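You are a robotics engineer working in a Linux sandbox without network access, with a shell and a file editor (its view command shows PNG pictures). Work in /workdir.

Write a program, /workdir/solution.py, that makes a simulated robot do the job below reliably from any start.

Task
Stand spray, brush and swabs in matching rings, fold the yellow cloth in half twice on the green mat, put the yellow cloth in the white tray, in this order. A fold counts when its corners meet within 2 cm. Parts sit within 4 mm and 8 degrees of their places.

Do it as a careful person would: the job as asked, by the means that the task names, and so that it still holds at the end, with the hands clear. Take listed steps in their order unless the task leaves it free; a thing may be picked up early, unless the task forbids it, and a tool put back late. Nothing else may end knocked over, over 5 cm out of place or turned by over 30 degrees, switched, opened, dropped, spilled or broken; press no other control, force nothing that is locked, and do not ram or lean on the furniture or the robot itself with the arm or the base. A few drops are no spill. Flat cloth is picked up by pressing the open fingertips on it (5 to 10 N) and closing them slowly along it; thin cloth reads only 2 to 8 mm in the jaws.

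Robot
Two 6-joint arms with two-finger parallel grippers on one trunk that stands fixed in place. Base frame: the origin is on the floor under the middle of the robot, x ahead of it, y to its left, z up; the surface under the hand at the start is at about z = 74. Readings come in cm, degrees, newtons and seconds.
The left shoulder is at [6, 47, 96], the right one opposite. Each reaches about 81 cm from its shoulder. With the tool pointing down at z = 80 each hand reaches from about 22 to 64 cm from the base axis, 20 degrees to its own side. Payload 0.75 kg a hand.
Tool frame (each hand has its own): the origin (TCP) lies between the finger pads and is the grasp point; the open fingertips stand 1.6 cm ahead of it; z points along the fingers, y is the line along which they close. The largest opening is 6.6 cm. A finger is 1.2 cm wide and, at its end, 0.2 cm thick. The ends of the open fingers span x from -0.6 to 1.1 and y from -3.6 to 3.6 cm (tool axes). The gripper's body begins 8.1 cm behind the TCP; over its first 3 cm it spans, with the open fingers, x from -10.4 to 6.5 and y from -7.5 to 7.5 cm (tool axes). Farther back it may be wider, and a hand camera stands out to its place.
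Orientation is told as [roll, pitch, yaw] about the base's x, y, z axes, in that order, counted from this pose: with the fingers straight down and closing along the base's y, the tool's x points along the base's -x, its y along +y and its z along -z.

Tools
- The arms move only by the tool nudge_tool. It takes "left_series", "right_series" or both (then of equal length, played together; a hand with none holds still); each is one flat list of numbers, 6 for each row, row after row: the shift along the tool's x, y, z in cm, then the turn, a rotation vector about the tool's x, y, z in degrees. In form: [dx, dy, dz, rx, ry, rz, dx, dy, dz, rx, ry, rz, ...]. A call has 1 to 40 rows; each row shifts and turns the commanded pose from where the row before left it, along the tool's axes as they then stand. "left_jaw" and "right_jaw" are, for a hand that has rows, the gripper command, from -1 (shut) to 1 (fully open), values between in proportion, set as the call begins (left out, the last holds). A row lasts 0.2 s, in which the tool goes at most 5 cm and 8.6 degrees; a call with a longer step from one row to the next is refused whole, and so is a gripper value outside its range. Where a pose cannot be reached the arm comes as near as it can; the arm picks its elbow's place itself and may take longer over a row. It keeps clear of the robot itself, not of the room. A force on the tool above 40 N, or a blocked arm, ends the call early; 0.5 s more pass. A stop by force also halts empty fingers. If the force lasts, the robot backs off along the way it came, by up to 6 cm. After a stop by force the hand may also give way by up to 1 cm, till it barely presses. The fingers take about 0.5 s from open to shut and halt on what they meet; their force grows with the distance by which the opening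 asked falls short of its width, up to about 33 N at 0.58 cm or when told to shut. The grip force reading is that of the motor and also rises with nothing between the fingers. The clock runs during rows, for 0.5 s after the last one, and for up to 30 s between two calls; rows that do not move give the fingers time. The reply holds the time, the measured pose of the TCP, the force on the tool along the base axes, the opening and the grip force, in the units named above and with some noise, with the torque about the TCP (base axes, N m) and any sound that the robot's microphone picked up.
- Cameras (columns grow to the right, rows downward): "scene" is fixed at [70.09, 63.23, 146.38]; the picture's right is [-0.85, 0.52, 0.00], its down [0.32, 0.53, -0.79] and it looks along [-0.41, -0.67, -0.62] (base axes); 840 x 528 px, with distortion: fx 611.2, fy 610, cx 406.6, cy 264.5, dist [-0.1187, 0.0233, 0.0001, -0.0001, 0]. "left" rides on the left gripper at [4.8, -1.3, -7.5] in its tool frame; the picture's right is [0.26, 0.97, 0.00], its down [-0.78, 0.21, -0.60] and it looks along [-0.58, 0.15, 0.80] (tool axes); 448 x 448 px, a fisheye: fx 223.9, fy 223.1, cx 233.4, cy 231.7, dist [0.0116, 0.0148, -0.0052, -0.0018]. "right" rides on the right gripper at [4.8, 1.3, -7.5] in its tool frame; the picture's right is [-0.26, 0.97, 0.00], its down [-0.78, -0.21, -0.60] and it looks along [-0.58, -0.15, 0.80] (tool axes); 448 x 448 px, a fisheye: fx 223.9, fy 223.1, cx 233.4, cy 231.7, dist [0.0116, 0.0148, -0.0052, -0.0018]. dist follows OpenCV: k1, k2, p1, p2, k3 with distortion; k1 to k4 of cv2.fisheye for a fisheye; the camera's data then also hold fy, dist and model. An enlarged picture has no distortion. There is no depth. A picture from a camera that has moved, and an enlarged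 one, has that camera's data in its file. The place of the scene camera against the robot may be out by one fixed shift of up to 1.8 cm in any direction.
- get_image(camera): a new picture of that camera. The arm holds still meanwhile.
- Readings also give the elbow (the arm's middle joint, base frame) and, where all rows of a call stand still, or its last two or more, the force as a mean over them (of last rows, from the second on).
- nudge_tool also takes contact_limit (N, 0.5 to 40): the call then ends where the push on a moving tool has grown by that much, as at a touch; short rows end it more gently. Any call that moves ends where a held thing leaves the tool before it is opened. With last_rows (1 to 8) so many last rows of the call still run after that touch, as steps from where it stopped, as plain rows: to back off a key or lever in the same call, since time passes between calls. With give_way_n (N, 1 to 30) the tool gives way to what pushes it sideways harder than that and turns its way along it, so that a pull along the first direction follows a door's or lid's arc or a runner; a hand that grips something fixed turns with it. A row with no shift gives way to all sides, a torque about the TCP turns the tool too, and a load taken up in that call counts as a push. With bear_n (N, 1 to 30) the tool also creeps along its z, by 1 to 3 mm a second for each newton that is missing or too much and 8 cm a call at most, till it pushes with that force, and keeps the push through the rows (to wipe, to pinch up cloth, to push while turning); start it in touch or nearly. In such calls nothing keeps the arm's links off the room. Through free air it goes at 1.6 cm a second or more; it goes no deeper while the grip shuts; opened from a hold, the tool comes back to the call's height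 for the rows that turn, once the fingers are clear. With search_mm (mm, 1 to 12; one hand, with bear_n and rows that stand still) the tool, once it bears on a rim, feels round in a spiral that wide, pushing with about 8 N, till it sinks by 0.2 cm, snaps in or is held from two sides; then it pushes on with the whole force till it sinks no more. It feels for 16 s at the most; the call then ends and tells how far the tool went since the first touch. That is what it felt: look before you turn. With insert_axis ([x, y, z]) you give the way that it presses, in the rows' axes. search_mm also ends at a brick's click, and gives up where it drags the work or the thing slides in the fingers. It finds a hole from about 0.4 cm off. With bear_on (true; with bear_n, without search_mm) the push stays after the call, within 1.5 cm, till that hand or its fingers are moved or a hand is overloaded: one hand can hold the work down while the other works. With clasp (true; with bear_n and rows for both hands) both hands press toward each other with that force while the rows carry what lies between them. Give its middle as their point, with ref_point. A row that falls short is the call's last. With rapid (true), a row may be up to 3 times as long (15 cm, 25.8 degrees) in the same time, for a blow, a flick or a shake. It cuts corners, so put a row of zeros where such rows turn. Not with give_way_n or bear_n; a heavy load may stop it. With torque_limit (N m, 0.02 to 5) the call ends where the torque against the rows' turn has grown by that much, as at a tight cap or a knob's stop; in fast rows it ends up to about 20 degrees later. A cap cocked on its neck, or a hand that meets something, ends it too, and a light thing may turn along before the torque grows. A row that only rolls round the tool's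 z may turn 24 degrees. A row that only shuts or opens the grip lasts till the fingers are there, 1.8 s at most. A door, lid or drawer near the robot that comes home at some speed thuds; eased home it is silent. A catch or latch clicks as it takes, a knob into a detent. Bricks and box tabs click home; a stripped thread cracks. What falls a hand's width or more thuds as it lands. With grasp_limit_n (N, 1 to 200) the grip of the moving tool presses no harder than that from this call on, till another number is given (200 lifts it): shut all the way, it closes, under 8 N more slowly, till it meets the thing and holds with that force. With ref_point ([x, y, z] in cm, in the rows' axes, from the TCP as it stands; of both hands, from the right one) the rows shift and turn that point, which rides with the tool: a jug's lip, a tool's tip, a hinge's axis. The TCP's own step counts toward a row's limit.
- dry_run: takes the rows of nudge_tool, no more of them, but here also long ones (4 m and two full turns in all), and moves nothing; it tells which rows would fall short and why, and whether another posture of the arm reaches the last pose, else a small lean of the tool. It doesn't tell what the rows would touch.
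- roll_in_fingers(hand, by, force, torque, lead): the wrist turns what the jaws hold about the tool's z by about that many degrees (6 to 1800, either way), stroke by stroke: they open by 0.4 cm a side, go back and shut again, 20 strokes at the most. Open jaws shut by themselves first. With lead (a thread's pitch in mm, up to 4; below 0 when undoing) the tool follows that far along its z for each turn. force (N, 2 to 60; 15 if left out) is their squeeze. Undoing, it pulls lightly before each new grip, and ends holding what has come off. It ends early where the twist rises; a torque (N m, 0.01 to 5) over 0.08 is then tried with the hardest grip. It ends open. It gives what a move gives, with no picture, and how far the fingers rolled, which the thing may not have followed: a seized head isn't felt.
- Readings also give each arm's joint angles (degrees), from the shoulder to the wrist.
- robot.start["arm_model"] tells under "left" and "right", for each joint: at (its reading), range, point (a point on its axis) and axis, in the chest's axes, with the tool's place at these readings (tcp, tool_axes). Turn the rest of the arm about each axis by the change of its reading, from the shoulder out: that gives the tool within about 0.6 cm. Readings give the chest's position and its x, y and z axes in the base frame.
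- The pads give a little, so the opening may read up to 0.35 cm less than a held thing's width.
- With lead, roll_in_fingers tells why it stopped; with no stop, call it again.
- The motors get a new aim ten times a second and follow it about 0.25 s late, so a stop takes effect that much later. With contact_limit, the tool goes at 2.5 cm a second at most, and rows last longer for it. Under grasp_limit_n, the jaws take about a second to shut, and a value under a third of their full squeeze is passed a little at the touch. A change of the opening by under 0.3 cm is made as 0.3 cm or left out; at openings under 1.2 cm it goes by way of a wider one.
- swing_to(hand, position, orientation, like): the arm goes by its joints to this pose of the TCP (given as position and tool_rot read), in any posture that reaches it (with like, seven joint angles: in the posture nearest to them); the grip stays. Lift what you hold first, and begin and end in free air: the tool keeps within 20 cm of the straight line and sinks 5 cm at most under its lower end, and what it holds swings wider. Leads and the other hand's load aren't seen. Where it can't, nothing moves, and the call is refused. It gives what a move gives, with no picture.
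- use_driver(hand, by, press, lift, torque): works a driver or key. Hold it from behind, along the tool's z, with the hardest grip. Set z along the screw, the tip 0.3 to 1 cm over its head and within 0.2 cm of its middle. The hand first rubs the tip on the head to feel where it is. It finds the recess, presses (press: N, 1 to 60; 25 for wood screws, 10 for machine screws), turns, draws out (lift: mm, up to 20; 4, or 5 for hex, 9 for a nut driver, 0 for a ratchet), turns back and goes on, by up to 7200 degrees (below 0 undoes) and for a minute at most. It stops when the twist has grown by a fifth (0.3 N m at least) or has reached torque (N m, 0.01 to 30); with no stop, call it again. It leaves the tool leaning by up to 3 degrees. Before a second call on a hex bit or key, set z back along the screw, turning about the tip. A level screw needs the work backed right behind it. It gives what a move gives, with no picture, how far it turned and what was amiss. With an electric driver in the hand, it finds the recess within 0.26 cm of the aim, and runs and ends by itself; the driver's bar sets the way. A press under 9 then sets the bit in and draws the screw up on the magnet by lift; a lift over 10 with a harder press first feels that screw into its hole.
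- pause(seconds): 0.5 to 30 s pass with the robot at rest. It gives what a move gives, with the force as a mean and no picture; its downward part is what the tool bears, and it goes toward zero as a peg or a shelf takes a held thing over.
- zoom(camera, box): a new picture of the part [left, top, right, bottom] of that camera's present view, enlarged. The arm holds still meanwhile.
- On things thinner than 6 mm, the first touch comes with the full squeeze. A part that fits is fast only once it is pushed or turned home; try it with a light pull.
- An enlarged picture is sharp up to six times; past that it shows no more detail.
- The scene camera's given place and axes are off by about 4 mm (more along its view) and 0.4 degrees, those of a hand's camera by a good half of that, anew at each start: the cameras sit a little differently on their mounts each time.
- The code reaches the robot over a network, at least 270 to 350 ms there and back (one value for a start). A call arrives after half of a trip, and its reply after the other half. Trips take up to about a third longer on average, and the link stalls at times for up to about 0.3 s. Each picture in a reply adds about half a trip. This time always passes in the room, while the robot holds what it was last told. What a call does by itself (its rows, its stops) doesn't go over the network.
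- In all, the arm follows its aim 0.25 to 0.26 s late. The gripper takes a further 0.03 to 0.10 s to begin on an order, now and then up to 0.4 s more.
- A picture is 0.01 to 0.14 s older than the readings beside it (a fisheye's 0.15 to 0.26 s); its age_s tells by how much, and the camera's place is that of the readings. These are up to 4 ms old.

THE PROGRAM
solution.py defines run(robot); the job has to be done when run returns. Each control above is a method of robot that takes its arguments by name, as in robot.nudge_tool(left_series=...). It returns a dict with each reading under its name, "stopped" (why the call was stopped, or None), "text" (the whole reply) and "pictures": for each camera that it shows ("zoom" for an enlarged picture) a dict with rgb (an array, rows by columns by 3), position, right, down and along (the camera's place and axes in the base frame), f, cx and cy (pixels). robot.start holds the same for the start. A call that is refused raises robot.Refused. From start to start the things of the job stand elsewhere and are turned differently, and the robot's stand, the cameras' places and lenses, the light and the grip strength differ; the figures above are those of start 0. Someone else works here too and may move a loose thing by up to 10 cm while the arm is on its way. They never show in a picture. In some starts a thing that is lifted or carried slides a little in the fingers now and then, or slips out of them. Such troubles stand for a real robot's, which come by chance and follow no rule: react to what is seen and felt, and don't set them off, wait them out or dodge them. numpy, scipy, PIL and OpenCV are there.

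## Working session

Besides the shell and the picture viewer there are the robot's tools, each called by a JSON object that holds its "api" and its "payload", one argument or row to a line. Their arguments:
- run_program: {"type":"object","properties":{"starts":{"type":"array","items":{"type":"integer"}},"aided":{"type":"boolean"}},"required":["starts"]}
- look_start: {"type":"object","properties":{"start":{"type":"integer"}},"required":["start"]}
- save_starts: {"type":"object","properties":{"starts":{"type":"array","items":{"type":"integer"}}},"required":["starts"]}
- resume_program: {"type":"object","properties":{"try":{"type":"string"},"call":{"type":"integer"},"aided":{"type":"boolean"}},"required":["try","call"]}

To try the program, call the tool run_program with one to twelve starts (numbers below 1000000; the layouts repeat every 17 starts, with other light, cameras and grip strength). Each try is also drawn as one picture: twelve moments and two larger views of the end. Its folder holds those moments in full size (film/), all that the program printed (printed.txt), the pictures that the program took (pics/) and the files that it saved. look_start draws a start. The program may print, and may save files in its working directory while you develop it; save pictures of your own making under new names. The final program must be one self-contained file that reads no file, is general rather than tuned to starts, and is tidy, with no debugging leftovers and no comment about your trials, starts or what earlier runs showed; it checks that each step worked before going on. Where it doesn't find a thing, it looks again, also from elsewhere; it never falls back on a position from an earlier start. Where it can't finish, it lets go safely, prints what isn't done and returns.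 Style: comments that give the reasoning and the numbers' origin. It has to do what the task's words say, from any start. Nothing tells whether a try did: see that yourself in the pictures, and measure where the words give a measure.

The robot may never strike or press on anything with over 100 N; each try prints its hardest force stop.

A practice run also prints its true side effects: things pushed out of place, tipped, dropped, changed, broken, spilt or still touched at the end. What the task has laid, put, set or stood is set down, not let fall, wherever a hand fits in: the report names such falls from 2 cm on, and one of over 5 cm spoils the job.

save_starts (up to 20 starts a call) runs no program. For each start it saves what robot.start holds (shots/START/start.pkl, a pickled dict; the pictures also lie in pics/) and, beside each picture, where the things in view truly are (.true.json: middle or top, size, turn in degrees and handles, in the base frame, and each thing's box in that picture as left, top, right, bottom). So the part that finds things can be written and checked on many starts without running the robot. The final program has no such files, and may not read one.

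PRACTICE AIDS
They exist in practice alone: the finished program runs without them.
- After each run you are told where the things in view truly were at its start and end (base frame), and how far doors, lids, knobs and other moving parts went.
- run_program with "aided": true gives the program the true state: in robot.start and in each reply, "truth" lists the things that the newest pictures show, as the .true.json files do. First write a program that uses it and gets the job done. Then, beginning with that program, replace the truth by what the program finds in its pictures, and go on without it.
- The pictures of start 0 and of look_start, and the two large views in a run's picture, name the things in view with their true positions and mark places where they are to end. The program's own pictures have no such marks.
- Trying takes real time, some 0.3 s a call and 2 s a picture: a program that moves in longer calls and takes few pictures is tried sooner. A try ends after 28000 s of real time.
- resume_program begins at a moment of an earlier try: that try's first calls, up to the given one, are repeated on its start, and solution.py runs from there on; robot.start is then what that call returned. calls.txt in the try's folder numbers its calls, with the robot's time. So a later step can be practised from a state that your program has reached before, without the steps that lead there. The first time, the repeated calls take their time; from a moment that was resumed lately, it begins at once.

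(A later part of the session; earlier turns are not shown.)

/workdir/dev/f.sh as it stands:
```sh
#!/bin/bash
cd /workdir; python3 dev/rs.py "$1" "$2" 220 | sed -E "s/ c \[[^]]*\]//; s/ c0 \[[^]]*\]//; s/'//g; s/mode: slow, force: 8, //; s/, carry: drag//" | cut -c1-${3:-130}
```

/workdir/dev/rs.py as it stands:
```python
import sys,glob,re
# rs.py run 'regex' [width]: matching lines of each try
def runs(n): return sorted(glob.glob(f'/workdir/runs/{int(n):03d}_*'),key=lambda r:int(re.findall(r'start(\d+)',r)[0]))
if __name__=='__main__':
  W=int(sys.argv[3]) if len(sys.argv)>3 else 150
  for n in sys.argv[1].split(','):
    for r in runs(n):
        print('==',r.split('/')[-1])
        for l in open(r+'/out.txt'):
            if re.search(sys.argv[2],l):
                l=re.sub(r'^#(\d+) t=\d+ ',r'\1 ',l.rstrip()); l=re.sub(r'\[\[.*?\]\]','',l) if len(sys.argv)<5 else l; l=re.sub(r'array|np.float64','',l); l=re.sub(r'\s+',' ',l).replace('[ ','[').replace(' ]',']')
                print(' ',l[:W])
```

View /tmp/m.png

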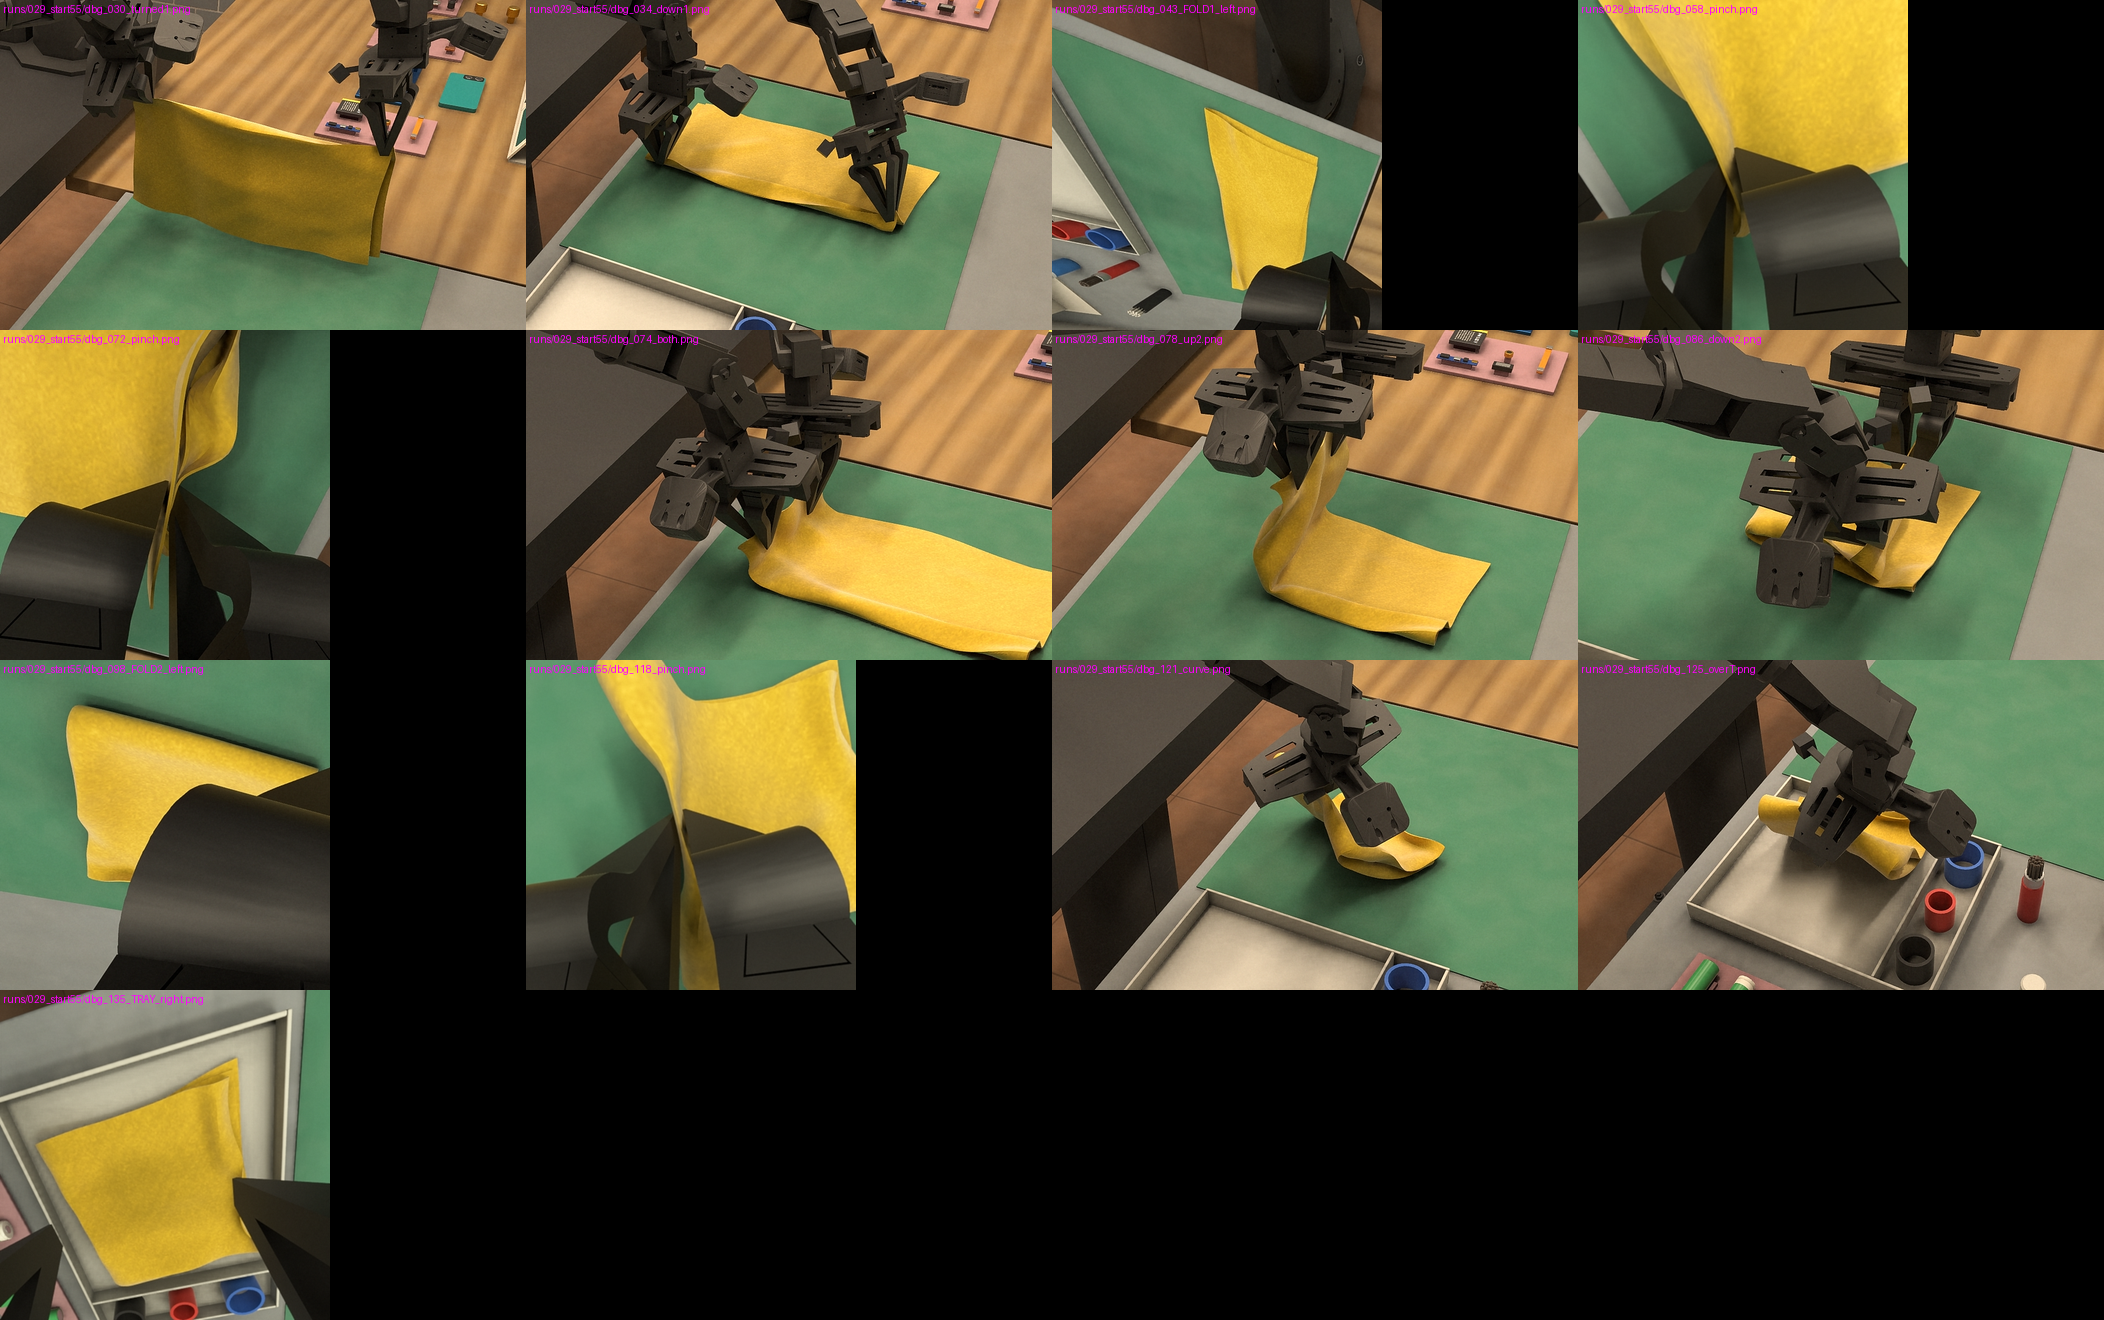

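```bash
cd /workdir; sed -n 133,175p src/old/x_hang_025.py | cut -c1-260; grep -h 'FIX\|SQ\|DRAG' runs/025_*/out.txt runs/026_*/out.txt runs/028_*/out.txt | cut -c1-220 | head -70
```

```text
def corners(rig):
    rig.look(); return np.array(TRUE('yellow cloth'))

def top_drag(F, hand, spot, shift, layers, force=3):
    t = Touch(hand, at_height(spot, MAT_TOP + layers * LAYER), heading(90)); F.hover([t], 4); F.drag(t, level(shift), force)

def square(F, hand, start, shift):
    t = Touch(hand, at_height(start, MAT_TOP + 0.1), unit(shift)); F.hover([t], 4); F.press(t, 3); goal = start + shift
    for _ in range(2):
        rest = level(goal - t.point)
        if length(rest) > 0.2: F.rig.push({hand: rest}, int(length(rest) / 0.6) + 1, **t.bearing_down(3))
    F.rig.push({hand: -unit(shift) * 0.8}, 1); F.lift(t, 3)

def run(robot):
    robot = LOG.wrap(robot)
    try:
        V = dict(mode='slow', force=8, w=(4.1, 4.45)[VAR // 2 % 2], e=(9.0, 10.3, 11.6)[VAR // 4 % 3], dip=VAR % 2, H=8, roll=10, d=3.3, short=0.0, dT=(2.5, 3.4)[VAR % 2], rT=(14, 8)[VAR // 2 % 2], carry='drag'); P('V', V)
        bench = Bench(robot); bench.survey(); rig = bench.rig; mat = bench.mat
        F = Folder(bench); sheet = F.see(1); hands = rig.hands; L, R = hands
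        away, left = heading(mat.yaw), heading(mat.yaw + 90); cs = np.array(TRUE('yellow cloth'))
        mids = [(cs[0] + cs[3]) / 2 - sheet.left * 1.6 - sheet.away * 0.1, (cs[1] + cs[2]) / 2 + sheet.left * 1.6 + sheet.away * 0.1]
        ts = [nip(F, h, m, sheet.away, V['w'], V, ks) for h, m, ks in zip(hands, mids, ((0, 3), (1, 2)))]
        half = length(mids[0] - mids[1]) / 2; yaw = wrap(mat.yaw - bearing(ts[0].point - ts[1].point) + 90)
        centre = mat.middle - left * 1.0
        ends = [centre - away * 3.0 + left * half * h.side + UP * 0.6 for h in hands]
        lay(F, ts, ends, yaw, away, 16.1 - 2.4, 5, 1.4, '1', 2.0)
        sheet = F.see(2); CLOTH(rig, 'FOLD1', [R], {R: sheet.middle}, 12)
        for hand, top, bottom in ((L, 0, 3), (R, 1, 2)) * 2:
            c = np.array(TRUE('yellow cloth')); err = (c[bottom] - c[top]) @ away - 0.2
            if abs(err) > 0.8:
                top_drag(F, hand, c[top] - left * hand.side * 3 + away * (3 if err < 0 else 9), away * err, 2); sheet = F.see(2); CLOTH(rig, 'FIX1' + hand.name)
        bench.travel({L: (at_height([27, mat.middle[1] + 22], TABLE + 17), tool_axes(-60, 20))}, step=4.0)
        flip(F, bench, sheet, V)
        sheet = F.see(4); c = CLOTH(rig, 'FOLD2', [R], {R: sheet.middle}, 11)
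        bench.travel({R: bench.parked(R)}, step=4.0)
        err = level(c[[0, 1, 3]].mean(0) - c[2])
        if 0.6 < length(err) < 5:
            top_drag(F, L, c[2] + away * 3 - left * 3, err, 4); c = CLOTH(rig, 'FIX2', [L], {L: c[0]}, 6)
        for out, other in ((left, -away), (-away, left)):
            hi, lo = (c @ out).max(), (c @ out).min()
            if 0.7 < hi - lo < 4:
                square(F, L, out * (hi + 1.2) + other * ((c @ other).min() - 1.2), -out * (hi - lo + 1.2 - 0.3 - 0.2)); c = CLOTH(rig, 'SQUARE', [L], {L: c[0]}, 6)
        sheet = F.see(4)
#93 t=149 FIX2 c [37.0, 0.8, 74.7] top 76.5 c0 [29.5  9.  74.5] 3-0 [ 0.6 -0.6 -0.2] 2-1 [ 0.1 -0.5  0.5] 0-1 [-0.2 -0.4 -0.2] max 1.1
#103 t=163 SQUARE c [37.0, 0.8, 74.7] top 76.5 c0 [29.5  9.  74.5] 3-0 [ 0.6 -0.6 -0.2] 2-1 [ 0.  -0.4  0.5] 0-1 [-0.3 -0.3 -0.2] max 1.1
#93 t=155 SQUARE c [39.9, 1.9, 74.8] top 76.9 c0 [31.9  8.7 74.6] 3-0 [ 0.3 -0.6 -0.3] 2-1 [ 0.6 -0.2  0.2] 0-1 [-0.5 -2.   0.2] max 2.6
#93 t=145 FIX2 c [37.0, 2.1, 74.8] top 77.3 c0 [29.4 10.  74.5] 3-0 [ 1.  -0.5 -0.2] 2-1 [ 0.7 -0.9  0. ] 0-1 [ 0.4 -0.7 -0.5] max 2.0
#102 t=158 SQUARE c [37.0, 2.1, 74.8] top 77.3 c0 [29.4 10.  74.5] 3-0 [ 1.  -0.5 -0.2] 2-1 [ 0.5 -0.9  0. ] 0-1 [ 0.3 -0.6 -0.5] max 1.8
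#112 t=175 SQUARE c [37.1, 2.1, 74.8] top 77.3 c0 [29.8 10.  74.5] 3-0 [ 0.6 -0.5 -0.2] 2-1 [ 0.4 -0.9  0. ] 0-1 [ 0.5 -0.5 -0.3] max 1.6
#93 t=159 FIX2 c [38.7, 3.2, 74.7] top 77.2 c0 [31.  11.1 74.5] 3-0 [ 0.9 -0.3 -0.2] 2-1 [ 0.1 -0.7  0.1] 0-1 [-0.2 -0.9 -0.3] max 1.5
#103 t=175 SQUARE c [38.7, 3.2, 74.7] top 77.2 c0 [31.  11.1 74.5] 3-0 [ 0.9 -0.3 -0.2] 2-1 [ 0.  -0.6  0.2] 0-1 [-0.2 -0.7 -0.3] max 1.3
#113 t=192 SQUARE c [38.7, 3.2, 74.7] top 77.2 c0 [31.2 11.1 74.5] 3-0 [ 0.7 -0.3 -0.2] 2-1 [ 0.1 -0.6  0.2] 0-1 [-0.1 -0.8 -0.3] max 1.3
#92 t=146 FIX2 c [37.8, 2.0, 74.8] top 77.3 c0 [30.3 10.  74.5] 3-0 [ 1.   0.1 -0.2] 2-1 [ 0.2 -1.2  0.2] 0-1 [-0.3 -1.  -0.3] max 1.2
#102 t=161 SQUARE c [37.8, 1.9, 74.8] top 77.3 c0 [30.3 10.  74.5] 3-0 [ 1.   0.1 -0.2] 2-1 [ 0.1 -1.1  0.2] 0-1 [-0.2 -0.7 -0.3] max 1.1
#111 t=176 SQUARE c [37.8, 1.9, 74.8] top 77.3 c0 [30.6 10.  74.5] 3-0 [ 0.7  0.1 -0.2] 2-1 [ 0.1 -1.1  0.4] 0-1 [-0.2 -0.8 -0.3] max 1.2
#93 t=148 FIX2 c [38.9, 2.1, 74.7] top 76.9 c0 [31.1  9.2 74.5] 3-0 [ 0.6  0.4 -0.2] 2-1 [-0.8 -1.   0.2] 0-1 [-1.6 -2.3  0.2] max 2.8
#103 t=163 SQUARE c [38.9, 2.1, 74.7] top 77.8 c0 [31.4  9.  75.8] 3-0 [ 1.3 -0.8 -0.9] 2-1 [ 0.1 -1.7  3.3] 0-1 [-1.3 -2.2  1.3] max 3.7
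#113 t=180 SQUARE c [38.9, 2.1, 74.7] top 76.9 c0 [31.5  9.2 75. ] 3-0 [ 1.4 -1.2 -0.5] 2-1 [-1.  -1.   0.2] 0-1 [-1.4 -2.3  0.6] max 3.5
#55 t=98 FIX1right c [37.4, 6.6, 74.4] top 76.6 c0 [29.8 23.2 74.5] 3-0 [ 0.7 -0.3 -0.2] 2-1 [ 0.2 -0.3 -0.1] 0-1 [ 0.1 32.3  0.1] max 32.6
#105 t=174 FIX2 c [37.4, 2.2, 74.8] top 77.8 c0 [29.5 10.2 74.5] 3-0 [ 1.   0.3 -0.2] 2-1 [-4.2  3.1  0.1] 0-1 [-7.1  4.6  0. ] max 8.5
#92 t=149 FIX2 c [37.2, 1.8, 74.7] top 76.7 c0 [29.5  9.9 74.5] 3-0 [ 0.5 -0.4 -0.2] 2-1 [ 0.3 -0.1  0.1] 0-1 [ 0.4  0.4 -0.2] max 1.0
#101 t=164 SQUARE c [37.3, 1.8, 74.7] top 76.7 c0 [29.7  9.9 74.5] 3-0 [ 0.3 -0.4 -0.2] 2-1 [ 0.2 -0.1  0.1] 0-1 [ 0.4  0.5 -0.2] max 0.8
#56 t=100 FIX1right c [37.9, -4.0, 74.5] top 76.6 c0 [29.2 12.7 74.5] 3-0 [ 0.5 -1.3 -0.2] 2-1 [-0.1 -1.4 -0.2] 0-1 [-3.  32.1  0. ] max 33.6
#119 t=208 FIX2 c [36.1, 2.3, 74.7] top 76.5 c0 [28.  10.1 74.6] 3-0 [ 0.5 -0.6 -0.3] 2-1 [ 0.3 -0.2  0.2] 0-1 [ 0.5  1.  -0.1] max 1.3
#111 t=191 FIX2 c [38.6, 1.9, 74.6] top 76.6 c0 [30.5  9.4 74.5] 3-0 [ 1.1 -0.3 -0.2] 2-1 [ 0.1 -1.4  0.6] 0-1 [-0.9 -2.   0.1] max 2.3
#109 t=184 FIX2 c [38.3, 2.5, 74.7] top 76.8 c0 [30.2 10.2 74.5] 3-0 [ 1.  -0.4 -0.2] 2-1 [ 0.1 -1.4  0.1] 0-1 [-0.5 -1.2 -0.2] max 1.7
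#111 t=182 FIX2 c [36.7, 1.4, 74.7] top 76.5 c0 [28.9  9.6 74.5] 3-0 [ 0.6 -0.9 -0.2] 2-1 [ 0.4 -0.1  0.2] 0-1 [ 0.   0.2 -0.1] max 1.1
#109 t=189 FIX2 c [37.1, 2.4, 74.7] top 77.7 c0 [27.9  9.7 74.4] 3-0 [ 1.8  0.  -0.1] 2-1 [-0.1 -1.3  0.1] 0-1 [-1.8 -1.3 -0.3] max 2.2
#111 t=196 FIX2 c [35.6, 1.5, 74.8] top 77.4 c0 [25.9  8.9 74.3] 3-0 [ 3.8 -0.2  0. ] 2-1 [ 1.3 -1.5  0.8] 0-1 [-1.2 -1.1 -0.1] max 3.8
#110 t=193 FIX2 c [36.1, 1.6, 74.8] top 77.0 c0 [27.5  9.6 74.3] 3-0 [ 2.2 -1.8  0. ] 2-1 [ 1.2 -1.6  0.3] 0-1 [-0.7 -1.1 -0.4] max 3.3
```

```bash
cd /workdir; sed -n '/^def flip2/,/^def transfer/p' src/old/x_turn_029.py | cut -c1-240; sed -n '/^def pinch/,/^def lay/p' src/old/x_turn_029.py | cut -c1-240
```

```text
def flip2(F, bench, sheet, V):
    rig, R, L, mat = F.rig, bench.right, bench.left, bench.mat; o = sheet.outline
    c = np.array(TRUE('yellow cloth')); c[:, 2] = MAT_TOP; a, b = (c[1] + c[2]) / 2, (c[0] + c[3]) / 2
    away = unit(b - a); right = np.cross(away, UP)
    wide = ((o[np.abs((o - a) @ away - 2.5) < 1] - a) @ right).max()
    def rim(e):
        m = a + right * e; return m - away * ((o[np.abs((o - m) @ right) < 1] - m) @ -away).max()
    bench.travel({h: (at_height([31, a[1] - 8 + 14 * h.side], TABLE + 18), tool_axes(90 * h.side)) for h in rig.hands}, step=4.0)
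    T = {}
    for h in ((R, L) if V['first'] == 'R' else (L, R)):
        e = V['e'] if h is L else wide - V['e2']
        T[h] = pinch(F, h, rim(e), -away, V['d'], 2, V['roll'], yaw=90 * h.side, lean=10, lift=1.5)
    ts = [T[L], T[R]]; insets = [level(t.grip - a) for t in ts]; P('  insets', *insets, 'wide %.1f' % wide)
    SCENE(rig, 'both', (ts[0].point + ts[1].point) / 2 + UP * 4, 16)
    ends = [at_height(b + mirrored(i, away) + away * V['over'], MAT_TOP + 1.2) for i in insets]; ps = [t.point for t in ts]
    def pose(k, x):
        t = ts[k]; p = ps[k] + (1 - np.cos(np.pi * x)) / 2 * (ends[k] - ps[k]) + UP * V['H'] * np.sin(np.pi * x)
        return reachable(t, p, t.rolled(t.roll * (1 - x)))
    rig.move({t.hand: [pose(k, x) for x in np.linspace(0.05, 0.5, 10)] for k, t in enumerate(ts)}, step=1.2, hold=1)
    SCENE(rig, 'up2', (ts[0].point + ts[1].point) / 2 - UP * 3, 16)
    rig.move({t.hand: [pose(k, x) for x in np.linspace(0.55, 0.8, 6)] for k, t in enumerate(ts)}, step=1.2, hold=1); LOG.keep('near', bench.locate(L), bench.locate(R), rig.look())
    rig.move({t.hand: [pose(k, x) for x in np.linspace(0.85, 0.999, 4)] for k, t in enumerate(ts)}, step=0.8, hold=1)
    SCENE(rig, 'down2', (ts[0].point + ts[1].point) / 2 - away * 5, 14); c2 = np.array(TRUE('yellow cloth'))
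    P('  moved', level(c2[0] - c[0]), 'miss', *[t.point - e for t, e in zip(ts, ends)], L.opening, R.opening)
    LOG.keep('down2', rig.look(L), rig.look(R))
    if V['wipe']:
        rig.move({h: [(h.pose[0] + away * 1.6, h.pose[1])] for h in rig.hands}, step=0.6, hold=1, jaws={h: 4.0 for h in rig.hands})
        rig.move({t.hand: [reachable(t, at_height(t.point + away * 2.5, MAT_TOP + 1.4), t.hand.pose[1])] for t in ts}, step=0.6)
    else:
        rig.move({h: [(h.pose[0] + away * 0.7 + UP * 0.3, h.pose[1])] for h in rig.hands}, step=0.5, hold=1, jaws={h: 2.6 for h in rig.hands})
    rig.move({h: [raised(h.pose, 5), (h.pose[0] + UP * 12 - right * 6 * h.side - away * 6, h.pose[1])] for h in rig.hands}, step=1.2)

def transfer(F, bench, sheet, V):
def pinch(F, hand, rim, out, d, layers, roll, force=7, least=0.12, lift=2.5, **stance):
    rig = F.rig; w = d + 1.0
    for attempt in range(3):
        t = Touch(hand, at_height(rim - out * d, MAT_TOP + layers * LAYER * 0.7), out, roll, **stance)
        r = rim_in(F.hover([t], 4, w)[0], rim, out, MAT_TOP + 0.15); P('  rim', r - rim); rim = r; t.spot = at_height(rim - out * d, t.spot[2])
        F.press(t, force, w); p0 = t.spot
        for o in list(np.arange(w - 0.7, 1.15, -0.7)) + [0]:
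            rig.push({hand: level(t.spot + out * o / 2 - t.point)}, 2, jaws={hand: o}, grasp_limit_n=200, **t.bearing_down(force))
        rig.stay([hand], 3, jaws={hand: 0}, grasp_limit_n=200); g = hand.opening; drift = level(t.point - t.spot)
        if hand.opening > least:
            t.grip = p0; F.lift(t, lift); v = rig.look(hand); z = rig.enlarge(hand, v, [t.point], 6)
            c = np.array(TRUE('yellow cloth'))
            P('PINCHED', hand.name, attempt, t.lean, g, hand.opening, 'aim %.1f drift %.1f' % ((p0 - rim + out * d) @ out, drift @ out), 'c1', rel(t, c[1]), 'c2', rel(t, c[2]))
            LOG.image(z.rgb, 'pinch'); LOG.keep('pinch', v, z, point=t.point); return t
        P('EMPTY', hand.name); rig.stay([hand], 2, jaws={hand: 2}); F.lift(t, 3)
    raise Trouble('no pinch')

def lay(F, ts, ends, yaw, u, hang, extra, power, tag, clear=1.0):
```

```bash
cd /workdir; dev/f.sh 025 'FOLD1|FOLD2|FIX2|TRAY' 150; dev/f.sh 028 'FOLD2|FIX2' 150; sed -n '/^def flip(/,/^def corners/p' src/old/x_hang_025.py | cut -c1-240
```

```text
== 025_start0
  43 FOLD1 top 76.1 3-0 [1. -1.8 -1.8] 2-1 [0.3 -0.9 -0.1] 0-1 [0.7 32.1 1.7] max 33.1
  82 FOLD2 top 76.5 3-0 [0.6 -0.6 -0.2] 2-1 [0.5 -0.2 0.1] 0-1 [-0.4 -0.4 -0.2] max 1.1
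  93 FIX2 top 76.5 3-0 [0.6 -0.6 -0.2] 2-1 [0.1 -0.5 0.5] 0-1 [-0.2 -0.4 -0.2] max 1.1
  135 TRAY top 77.0 3-0 [0.4 -0.2 -0.4] 2-1 [0. -0.9 0.3] 0-1 [-0.5 0.3 -0.1] max 1.4
== 025_start24
  43 FOLD1 top 76.7 3-0 [0.5 -0.1 -0.2] 2-1 [-1.1 -0.1 -0.2] 0-1 [-1. 32.3 0.] max 32.4
  95 FOLD2 top 78.5 3-0 [0.9 0.3 -0.2] 2-1 [-3.7 2.6 0.1] 0-1 [-7.4 4.9 0.] max 8.9
  105 FIX2 top 77.8 3-0 [1. 0.3 -0.2] 2-1 [-4.2 3.1 0.1] 0-1 [-7.1 4.6 0.] max 8.5
  141 TRAY top 78.2 3-0 [1. 0.5 -0.3] 2-1 [-6.4 1.9 0.1] 0-1 [-7.7 4.5 0.1] max 8.9
== 025_start38
  43 FOLD1 top 75.7 3-0 [0.2 -1.1 -0.2] 2-1 [0.9 -1.1 -0.1] 0-1 [0. 32.3 0.1] max 33.4
  82 FOLD2 top 77.6 3-0 [0.5 -0.3 -0.2] 2-1 [0.7 -0.4 0.1] 0-1 [0.3 0.5 -0.2] max 1.0
  92 FIX2 top 76.7 3-0 [0.5 -0.4 -0.2] 2-1 [0.3 -0.1 0.1] 0-1 [0.4 0.4 -0.2] max 1.0
  136 TRAY top 76.9 3-0 [0.6 -0.2 -0.2] 2-1 [-0.1 -0.9 0.1] 0-1 [0.3 1. -0.2] max 2.0
== 025_start64
  43 FOLD1 top 75.5 3-0 [0.5 -0.7 -0.2] 2-1 [0.2 -0.7 -0.1] 0-1 [0.5 32.3 0.1] max 33.0
  83 FOLD2 top 77.6 3-0 [0.6 -0.4 -0.2] 2-1 [1. 0.5 -0.2] 0-1 [-9.9 8.3 -0.4] max 13.4
  117 TRAY top 78.1 3-0 [0.6 -0.3 -0.5] 2-1 [1.2 0.5 -0.5] 0-1 [-9.3 4. -0.4] max 11.1
== 025_start70
  44 FOLD1 top 75.6 3-0 [0.2 -2.3 -0.1] 2-1 [3.3 -2.1 0.] 0-1 [0.7 32.4 0.1] max 34.6
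  95 FOLD2 top 78.1 3-0 [1. 0.1 -0.2] 2-1 [0.3 -0.5 -0.4] 0-1 [-5.9 8.1 -2.9] max 10.9
  129 TRAY top 77.7 3-0 [0.8 -0.6 -0.2] 2-1 [-1.3 -4.5 -0.1] 0-1 [-0.7 0.5 -0.2] max 5.0
== 025_start100
  43 FOLD1 top 75.5 3-0 [0.5 -0.9 -0.2] 2-1 [0.3 -0.7 -0.1] 0-1 [0.8 32.4 0.1] max 33.1
  83 FOLD2 top 78.8 3-0 [0.7 0.3 -0.2] 2-1 [0.3 0.5 -1.] 0-1 [-7. 10.6 -1.4] max 12.8
  117 TRAY top 78.9 3-0 [1.1 1.4 -0.2] 2-1 [0.9 -1.6 0.1] 0-1 [-0.2 0.6 -0.2] max 3.6
== 025_start105
  43 FOLD1 top 75.5 3-0 [0.3 -0.8 -0.2] 2-1 [0.4 -0.8 -0.1] 0-1 [-0.2 32.3 0.1] max 33.1
  82 FOLD2 top 76.7 3-0 [0.5 -0.2 -0.2] 2-1 [3.2 -9.2 0.1] 0-1 [-0.5 -1.8 -0.1] max 9.7
  125 TRAY top 77.2 3-0 [0.5 0.1 -0.2] 2-1 [0. -0.4 0.2] 0-1 [-0.9 -1.4 -0.2] max 1.7
== 025_start128
  43 FOLD1 top 75.6 3-0 [0.3 -1.2 -0.2] 2-1 [0.6 -1. -0.1] 0-1 [0.4 32.4 0.1] max 33.4
  83 FOLD2 top 78.5 3-0 [0.7 -0.4 -0.2] 2-1 [1.4 -1. 0.1] 0-1 [-0.1 -0.2 -0.4] max 1.8
  93 FIX2 top 77.3 3-0 [1. -0.5 -0.2] 2-1 [0.7 -0.9 0.] 0-1 [0.4 -0.7 -0.5] max 2.0
  148 TRAY top 77.7 3-0 [0.6 -0.1 -0.6] 2-1 [0.1 -0.8 -0.7] 0-1 [0.3 0. -0.8] max 1.7
== 025_start141
  43 FOLD1 top 75.5 3-0 [0.4 -0.8 -0.2] 2-1 [0.2 -0.8 -0.1] 0-1 [0.1 32.3 0.1] max 33.1
  82 FOLD2 top 77.1 3-0 [0.6 -0.3 -0.2] 2-1 [-2.9 1.2 0.] 0-1 [-11. 9.6 0.] max 14.6
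  115 TRAY top 77.1 3-0 [0.7 -0.1 -0.2] 2-1 [-3.3 1.1 0.] 0-1 [-11.9 8.2 0.] max 14.5
== 025_start153
  43 FOLD1 top 75.6 3-0 [0.2 -1.4 -0.2] 2-1 [0.4 -0.6 0.] 0-1 [-0.2 32.4 0.2] max 33.0
  83 FOLD2 top 77.6 3-0 [0.6 -0.3 -0.2] 2-1 [1. -0.5 0.2] 0-1 [-0.5 -1.1 -0.3] max 1.7
  93 FIX2 top 77.2 3-0 [0.9 -0.3 -0.2] 2-1 [0.1 -0.7 0.1] 0-1 [-0.2 -0.9 -0.3] max 1.5
  146 TRAY top 77.6 3-0 [0.9 0.2 -0.2] 2-1 [-0.2 -1.1 0.] 0-1 [-0.6 -0.5 -0.4] max 1.1
== 025_start177
  43 FOLD1 top 75.6 3-0 [0.2 -0.9 -0.2] 2-1 [0.3 -0.9 -0.1] 0-1 [0.8 32.3 0.1] max 33.2
  82 FOLD2 top 77.4 3-0 [0.8 0.5 -0.2] 2-1 [0.4 -1.2 0.1] 0-1 [-0.3 -0.8 -0.3] max 1.3
  92 FIX2 top 77.3 3-0 [1. 0.1 -0.2] 2-1 [0.2 -1.2 0.2] 0-1 [-0.3 -1. -0.3] max 1.2
  143 TRAY top 77.3 3-0 [0.7 0.5 -0.2] 2-1 [0.1 -1.1 0.4] 0-1 [-0.2 -0.2 -0.3] max 1.7
== 025_start191
  43 FOLD1 top 75.5 3-0 [0.4 -0.8 -0.2] 2-1 [0. -0.7 -0.2] 0-1 [-0.6 32.4 0.] max 33.1
  83 FOLD2 top 76.9 3-0 [0.3 0. -0.2] 2-1 [-0.3 -0.7 0.3] 0-1 [-1.6 -2.3 0.2] max 2.8
  93 FIX2 top 76.9 3-0 [0.6 0.4 -0.2] 2-1 [-0.8 -1. 0.2] 0-1 [-1.6 -2.3 0.2] max 2.8
  146 TRAY top 77.0 3-0 [1.3 -1.2 -0.4] 2-1 [-0.9 -0.7 0.] 0-1 [-1.8 -1.4 0.2] max 2.7
== 028_start1
  98 FOLD2 top 76.5 3-0 [-2.8 -2.5 0.] 2-1 [-11.8 12. 0.1] 0-1 [-11.3 11.2 -0.2] max 16.8
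== 028_start25
  99 FOLD2 top 77.9 3-0 [1.2 0.1 -0.2] 2-1 [0.4 -1.3 0.1] 0-1 [-2.5 -0.9 -0.2] max 2.9
  109 FIX2 top 77.7 3-0 [1.8 0. -0.1] 2-1 [-0.1 -1.3 0.1] 0-1 [-1.8 -1.3 -0.3] max 2.2
== 028_start39
  101 FOLD2 top 77.4 3-0 [2.6 0.9 -0.1] 2-1 [1.4 -1.5 0.8] 0-1 [-1.3 -1.2 -0.2] max 2.9
  111 FIX2 top 77.4 3-0 [3.8 -0.2 0.] 2-1 [1.3 -1.5 0.8] 0-1 [-1.2 -1.1 -0.1] max 3.8
== 028_start65
  99 FOLD2 top 77.3 3-0 [2.1 0.9 0.] 2-1 [1.2 -4.2 -0.1] 0-1 [-0.7 -0.6 -0.9] max 4.6
  110 FIX2 top 77.0 3-0 [2.2 -1.8 0.] 2-1 [1.2 -1.6 0.3] 0-1 [-0.7 -1.1 -0.4] max 3.3
== 028_start71
  99 FOLD2 top 77.4 3-0 [4.5 0.9 0.] 2-1 [9.6 -13.6 2.1] 0-1 [-2.3 -1. -0.2] max 17.5
== 028_start101
  109 FOLD2 top 76.5 3-0 [0.6 -0.2 -0.2] 2-1 [0.5 -0.2 0.1] 0-1 [0.4 1.4 -0.2] max 1.6
  119 FIX2 top 76.5 3-0 [0.5 -0.6 -0.3] 2-1 [0.3 -0.2 0.2] 0-1 [0.5 1. -0.1] max 1.3
== 028_start106
  101 FOLD2 top 77.2 3-0 [0.7 -0.3 -0.2] 2-1 [0.4 -1.4 0.8] 0-1 [-1.1 -1.8 0.2] max 2.1
  111 FIX2 top 76.6 3-0 [1.1 -0.3 -0.2] 2-1 [0.1 -1.4 0.6] 0-1 [-0.9 -2. 0.1] max 2.3
== 028_start129
  115 FOLD2 top 78.8 3-0 [4.2 6. 0.1] 2-1 [12.9 -7.5 0.6] 0-1 [-4.2 3. -0.4] max 21.0
== 028_start142
  99 FOLD2 top 77.7 3-0 [0.7 -0.4 -0.2] 2-1 [10. -13.3 0.5] 0-1 [-0.2 -1.9 0.] max 16.6
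== 028_start154
  99 FOLD2 top 78.3 3-0 [1.6 1.5 -0.2] 2-1 [11.9 -16.4 2.4] 0-1 [-1.9 -1.6 -1.1] max 20.7
== 028_start178
  99 FOLD2 top 76.9 3-0 [0.7 0.1 -0.2] 2-1 [0.4 -1.3 0.2] 0-1 [-0.8 -0.9 -0.3] max 1.4
  109 FIX2 top 76.8 3-0 [1. -0.4 -0.2] 2-1 [0.1 -1.4 0.1] 0-1 [-0.5 -1.2 -0.2] max 1.7
== 028_start192
  100 FOLD2 top 76.6 3-0 [0.3 -0.9 -0.2] 2-1 [0.7 -0.2 0.1] 0-1 [-0.2 0.2 -0.2] max 1.0
  111 FIX2 top 76.5 3-0 [0.6 -0.9 -0.2] 2-1 [0.4 -0.1 0.2] 0-1 [0. 0.2 -0.1] max 1.1
def flip(F, bench, sheet, V):
    rig, R, L, mat = F.rig, bench.right, bench.left, bench.mat; o = sheet.outline
    c = np.array(TRUE('yellow cloth')); c[:, 2] = MAT_TOP; a, b = (c[1] + c[2]) / 2, (c[0] + c[3]) / 2
    left = unit(b - a); away = np.cross(left, UP); m = a + away * V['e']
    rim = m - left * ((o[np.abs((o - m) @ away) < 1] - m) @ -left).max()
    t = pinch(F, R, rim, -left, V['d'], 2, V['roll']); p = t.point; H = V['H']; upright = tool_axes(t.yaw)
    inset = level(t.grip - a); P('  inset %.2f %.2f' % (inset @ left, inset @ away))
    pull = max((a + b)[1] / 2 - (-6.5), 0)
    p = at_height(t.grip - left * (pull + 0.5), MAT_TOP + 5.5)
    rig.move({R: [t.pose(at_height(t.grip, MAT_TOP + 5), t.axes), t.pose(p, upright)]}, step=1.0, hold=1)
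    if V['dip']:
        p = at_height(p + left * 0.5, MAT_TOP + (3.5 if p[1] > mat.middle[1] - 26 and p[1] < mat.middle[1] - 19 else 1.5)); rig.move({R: [t.pose(p, upright)]}, step=1.0, hold=1)
    SCENE(rig, 'pulled', t.point + left * 9, 15)
    c2 = np.array(TRUE('yellow cloth')); b2 = (c2[0] + c2[3]) / 2; P('  dragged', pull, level(b2 - b), R.opening)
    end = at_height(b2 + mirrored(inset, left) - left * V['short'], MAT_TOP + 1.2)
    def pose(x):
        f = (1 - np.cos(np.pi * x)) / 2
        return reachable(t, p + f * (end - p) + UP * (H - (p[2] + end[2]) / 2 + MAT_TOP) * np.sin(np.pi * x) ** 0.9, upright)
    rig.move({R: [pose(x) for x in np.linspace(0.05, 0.5, 10)]}, step=1.2); SCENE(rig, 'up2', t.point - UP * 4, 14)
    rig.move({R: [pose(x) for x in np.linspace(0.55, 0.85, 7)]}, step=1.2, hold=1); bench.locate(R)
    rig.move({R: [pose(x) for x in np.linspace(0.9, 1, 3)]}, step=0.8, hold=1)
    SCENE(rig, 'down2', t.point - left * 5, 13); P('  moved', level(np.array(TRUE('yellow cloth'))[0] - c2[0]), 'miss', t.point - end)
    LOG.keep('down2', rig.look(R), rig.look(L), rig.look())
    rig.move({R: [(R.pose[0] + left * 0.7 + UP * 0.3, R.pose[1])]}, step=0.5, hold=1, jaws={R: 2.6}); rig.move({R: [raised(R.pose, 5)]}, step=1.0)

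def corners(rig):
```

```bash
cd /workdir; for r in 022 023 024 025; do for d in runs/${r}_*; do echo "$(basename $d) $(grep -m1 ' V ' $d/out.txt | sed "s/.*V //; s/'//g; s/mode: [a-z]*, //; s/force: ., //; s/, carry.*//" | cut -c1-75) | $(grep -m1 'FOLD2' $d/out.txt | sed 's/.*3-0/3-0/; s/  */ /g')"; done; done
```

```text
022_start0 {e: 5.5, H: 17, fwd: 0 | 3-0 [ 1.6 -0.2 0. ] 2-1 [ 1.9 -0.2 0.5] 0-1 [ 3. -3.3 0.1] max 5.8
022_start100 {e: 8, H: 8, fwd: 8 | 3-0 [ 0.2 -1.9 0. ] 2-1 [3.2 0.6 1.8] 0-1 [ 2.6 -2.4 0. ] max 5.2
022_start105 {e: 5.5, H: 17, fwd: 0 | 3-0 [ 0.9 0.1 -0.2] 2-1 [ 0.6 -0.9 0.3] 0-1 [ 0.5 -4. -0.1] max 4.2
022_start128 {e: 5.5, H: 12, fwd: 6 | 3-0 [10.6 16.3 -0.1] 2-1 [1.7 1.2 0.2] 0-1 [-4.3 14.3 0.3] max 31.2
022_start141 {e: 5.5, H: 8, fwd: 8 | 3-0 [ 1.4 0.2 -0.2] 2-1 [ -9.5 -21.5 -4.3] 0-1 [-3.7 -7. -1.2] max 23.9
022_start153 {e: 8, H: 17, fwd: 0 | 3-0 [ 0.5 -0.6 -0.2] 2-1 [ 0.5 -1. 1.4] 0-1 [ 1.3 -3.6 0.2] max 4.6
022_start177 {e: 8, H: 12, fwd: 6 | 3-0 [ 0.9 -0.3 -0.1] 2-1 [-4.5 1.1 2.1] 0-1 [-2.4 -0.7 -0.1] max 5.1
022_start191 {e: 8, H: 8, fwd: 8 | 3-0 [ 0.6 -0.3 -0.1] 2-1 [ 0.6 -1.2 0.2] 0-1 [ 1.7 -6.6 0.1] max 7.3
022_start24 {e: 5.5, H: 12, fwd: 6 | 3-0 [ 1.2 0.2 -0.2] 2-1 [-0.1 -4.4 2.1] 0-1 [-1.2 -8.3 -0.4] max 8.4
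022_start38 {e: 5.5, H: 8, fwd: 8 | 3-0 [ 0.6 -0.8 -0.2] 2-1 [ -6.5 -24.7 -0.4] 0-1 [-2.4 -5.5 -0.2] max 25.5
022_start64 {e: 8, H: 17, fwd: 0 | 3-0 [ 1.7 1.2 -0.2] 2-1 [-1.1 -1.7 -5.1] 0-1 [-0.9 -3.5 -4.9] max 6.1
022_start70 {e: 8, H: 12, fwd: 6 | 3-0 [ 0.6 -0.4 -0.2] 2-1 [-0.4 -1.1 0.1] 0-1 [ 0.2 -0.9 -0.2] max 1.6
023_start0 {e: 8.0, H: 6, roll: 45, d: 2.4 | 3-0 [ 1.9 2.1 -0.1] 2-1 [ -8.3 -20.3 -1.8] 0-1 [-3.6 -0.1 -1.1] max 23.3
023_start111 {e: 8.0, H: 6, roll: 0, d: 3.2 | 3-0 [2.1 2.6 0. ] 2-1 [ -8.9 -21.4 -3. ] 0-1 [-4.9 -1.1 -2.6] max 23.7
023_start129 {e: 8.0, H: 10, roll: 0, d: 3.2 | 3-0 [ 0.8 0. -0.2] 2-1 [-0.5 0.7 -0.4] 0-1 [-2.3 7.4 -2.6] max 8.2
023_start147 {e: 8.0, H: 6, roll: 45, d: 2.4 | 3-0 [ 0.7 -0.1 -0.2] 2-1 [-3.4 0.5 1.6] 0-1 [-7.1 -0.2 0.2] max 7.1
023_start165 {e: 8.0, H: 10, roll: 45, d: 2.4 | 3-0 [ 1.9 2.8 -0.1] 2-1 [-12.9 -20.4 -2.7] 0-1 [-6.2 -1.3 -2.6] max 24.3
023_start18 {e: 8.0, H: 10, roll: 45, d: 2.4 | 3-0 [ 1.6 0.3 -0.2] 2-1 [ -5.9 -17.6 -0.6] 0-1 [-1.9 0.2 -0.2] max 18.9
023_start183 {e: 8.0, H: 6, roll: 45, d: 3.2 | 3-0 [ 1.6 0.6 -0.1] 2-1 [ 1.2 -2.1 0.1] 0-1 [-1.3 -0.3 -0.3] max 3.1
023_start201 {e: 8.0, H: 10, roll: 45, d: 3.2 | 3-0 [ 1.2 0.8 -0.2] 2-1 [ -7.7 -0.3 -19.5] 0-1 [ -3. -0.7 -19.4] max 21.0
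023_start37 {e: 8.0, H: 6, roll: 45, d: 3.2 | 3-0 [ 1. 0.2 -0.2] 2-1 [-9. -7.2 -0.5] 0-1 [-7.2 10.6 -0.3] max 18.2
023_start57 {e: 8.0, H: 10, roll: 45, d: 3.2 | 3-0 [ 1.4 1.7 -0.2] 2-1 [ 3.9 0.6 -15.8] 0-1 [ -4. 5.2 -17.2] max 18.9
023_start75 {e: 8.0, H: 6, roll: 0, d: 2.4 | 3-0 [ 1.3 1.2 -0.2] 2-1 [-2.9 -2.2 -0.2] 0-1 [-3.4 -2.3 -0.3] max 4.1
023_start93 {e: 8.0, H: 10, roll: 0, d: 2.4 | 3-0 [ 1.2 0.2 -0.2] 2-1 [ -8.9 -11.3 -0.3] 0-1 [-6. 7. -0.1] max 18.9
024_start0 {e: 8.0, H: 8, roll: 5.5, d: 3.2, short: 0.3 | 3-0 [2.7 3.9 0.1] 2-1 [ 1.2 -22.7 1.8] 0-1 [-3.5 -0.5 -0.8] max 26.3
024_start100 {e: 6.0, H: 8, roll: 8, d: 3.2, short: 0.3 | 3-0 [ 2. 0.7 -0.1] 2-1 [-0.6 -4.6 -0.1] 0-1 [-2.1 -0.8 -0.8] max 4.6
024_start105 {e: 8.0, H: 11, roll: 8, d: 3.2, short: 0.3 | 3-0 [ 0.6 -0.8 -0.2] 2-1 [-3.5 2.2 1.6] 0-1 [-5.5 3.5 0. ] max 6.5
024_start128 {e: 6.0, H: 11, roll: 8, d: 3.2, short: 0.3 | 3-0 [ 1.1 -0.2 -0.2] 2-1 [ 1.2 -1.5 0. ] 0-1 [-0.1 0.2 -0.3] max 2.2
024_start141 {e: 8.0, H: 8, roll: 11, d: 3.2, short: 0.3 | 3-0 [ 0.4 -1.4 -0.2] 2-1 [3. 0.5 0.8] 0-1 [ 0.9 1.3 -0.1] max 3.1
024_start153 {e: 6.0, H: 8, roll: 11, d: 3.2, short: 0.3 | 3-0 [ 0.4 -2. -0.1] 2-1 [4. 0.2 2.2] 0-1 [ 1.3 1.4 -0.1] max 4.6
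024_start177 {e: 8.0, H: 11, roll: 11, d: 3.2, short: 0.3 | 3-0 [ 0.5 -0.4 -0.2] 2-1 [ 0.5 -0.3 0.1] 0-1 [-0.4 1.2 -0.2] max 1.8
024_start191 {e: 6.0, H: 11, roll: 11, d: 3.2, short: 0.3 | 3-0 [ 1.3 0.7 -0.1] 2-1 [ 0. -1.6 0.2] 0-1 [-0.5 -0.4 -0.2] max 2.1
024_start24 {e: 6.0, H: 8, roll: 5.5, d: 3.2, short: 0.3 | 3-0 [ 0.3 0.4 -0.2] 2-1 [-2.2 -1.6 0.5] 0-1 [-1. -0.2 -0.8] max 2.8
024_start38 {e: 8.0, H: 11, roll: 5.5, d: 3.2, short: 0.3 | 3-0 [-3.5 4.4 -4. ] 2-1 [ 5. -16.7 -5.4] 0-1 [ 0.3 1.8 -5.4] max 24.7
024_start64 {e: 6.0, H: 11, roll: 5.5, d: 3.2, short: 0.3 | 3-0 [ 0. -1. -0.2] 2-1 [ 1.8 -0.4 2.1] 0-1 [ 0. 0.8 -0.3] max 3.2
024_start70 {e: 8.0, H: 8, roll: 8, d: 3.2, short: 0.3 | 3-0 [ 0.5 0.6 -0.2] 2-1 [-2.5 -1.6 -0.4] 0-1 [-1.3 -0.5 -0.4] max 3.0
025_start0 {w: 4.1, e: 9.0, dip: 0, H: 8, roll: 10, d: 3.3, short: 0.0, dT: 2.5, rT: 1 | 3-0 [ 0.6 -0.6 -0.2] 2-1 [ 0.5 -0.2 0.1] 0-1 [-0.4 -0.4 -0.2] max 1.1
025_start100 {w: 4.1, e: 10.3, dip: 1, H: 8, roll: 10, d: 3.3, short: 0.0, dT: 3.4, rT:  | 3-0 [ 0.7 0.3 -0.2] 2-1 [ 0.3 0.5 -1. ] 0-1 [-7. 10.6 -1.4] max 12.8
025_start105 {w: 4.45, e: 10.3, dip: 0, H: 8, roll: 10, d: 3.3, short: 0.0, dT: 2.5, rT: | 3-0 [ 0.5 -0.2 -0.2] 2-1 [ 3.2 -9.2 0.1] 0-1 [-0.5 -1.8 -0.1] max 9.7
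025_start128 {w: 4.45, e: 10.3, dip: 1, H: 8, roll: 10, d: 3.3, short: 0.0, dT: 3.4, rT: | 3-0 [ 0.7 -0.4 -0.2] 2-1 [ 1.4 -1. 0.1] 0-1 [-0.1 -0.2 -0.4] max 1.8
025_start141 {w: 4.1, e: 11.6, dip: 0, H: 8, roll: 10, d: 3.3, short: 0.0, dT: 2.5, rT:  | 3-0 [ 0.6 -0.3 -0.2] 2-1 [-2.9 1.2 0. ] 0-1 [-11. 9.6 0. ] max 14.6
025_start153 {w: 4.1, e: 11.6, dip: 1, H: 8, roll: 10, d: 3.3, short: 0.0, dT: 3.4, rT:  | 3-0 [ 0.6 -0.3 -0.2] 2-1 [ 1. -0.5 0.2] 0-1 [-0.5 -1.1 -0.3] max 1.7
025_start177 {w: 4.45, e: 11.6, dip: 0, H: 8, roll: 10, d: 3.3, short: 0.0, dT: 2.5, rT: | 3-0 [ 0.8 0.5 -0.2] 2-1 [ 0.4 -1.2 0.1] 0-1 [-0.3 -0.8 -0.3] max 1.3
025_start191 {w: 4.45, e: 11.6, dip: 1, H: 8, roll: 10, d: 3.3, short: 0.0, dT: 3.4, rT: | 3-0 [ 0.3 0. -0.2] 2-1 [-0.3 -0.7 0.3] 0-1 [-1.6 -2.3 0.2] max 2.8
025_start24 {w: 4.1, e: 9.0, dip: 1, H: 8, roll: 10, d: 3.3, short: 0.0, dT: 3.4, rT: 1 | 3-0 [ 0.9 0.3 -0.2] 2-1 [-3.7 2.6 0.1] 0-1 [-7.4 4.9 0. ] max 8.9
025_start38 {w: 4.45, e: 9.0, dip: 0, H: 8, roll: 10, d: 3.3, short: 0.0, dT: 2.5, rT:  | 3-0 [ 0.5 -0.3 -0.2] 2-1 [ 0.7 -0.4 0.1] 0-1 [ 0.3 0.5 -0.2] max 1.0
025_start64 {w: 4.45, e: 9.0, dip: 1, H: 8, roll: 10, d: 3.3, short: 0.0, dT: 3.4, rT:  | 3-0 [ 0.6 -0.4 -0.2] 2-1 [ 1. 0.5 -0.2] 0-1 [-9.9 8.3 -0.4] max 13.4
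025_start70 {w: 4.1, e: 10.3, dip: 0, H: 8, roll: 10, d: 3.3, short: 0.0, dT: 2.5, rT:  | 3-0 [ 1. 0.1 -0.2] 2-1 [ 0.3 -0.5 -0.4] 0-1 [-5.9 8.1 -2.9] max 10.9
```

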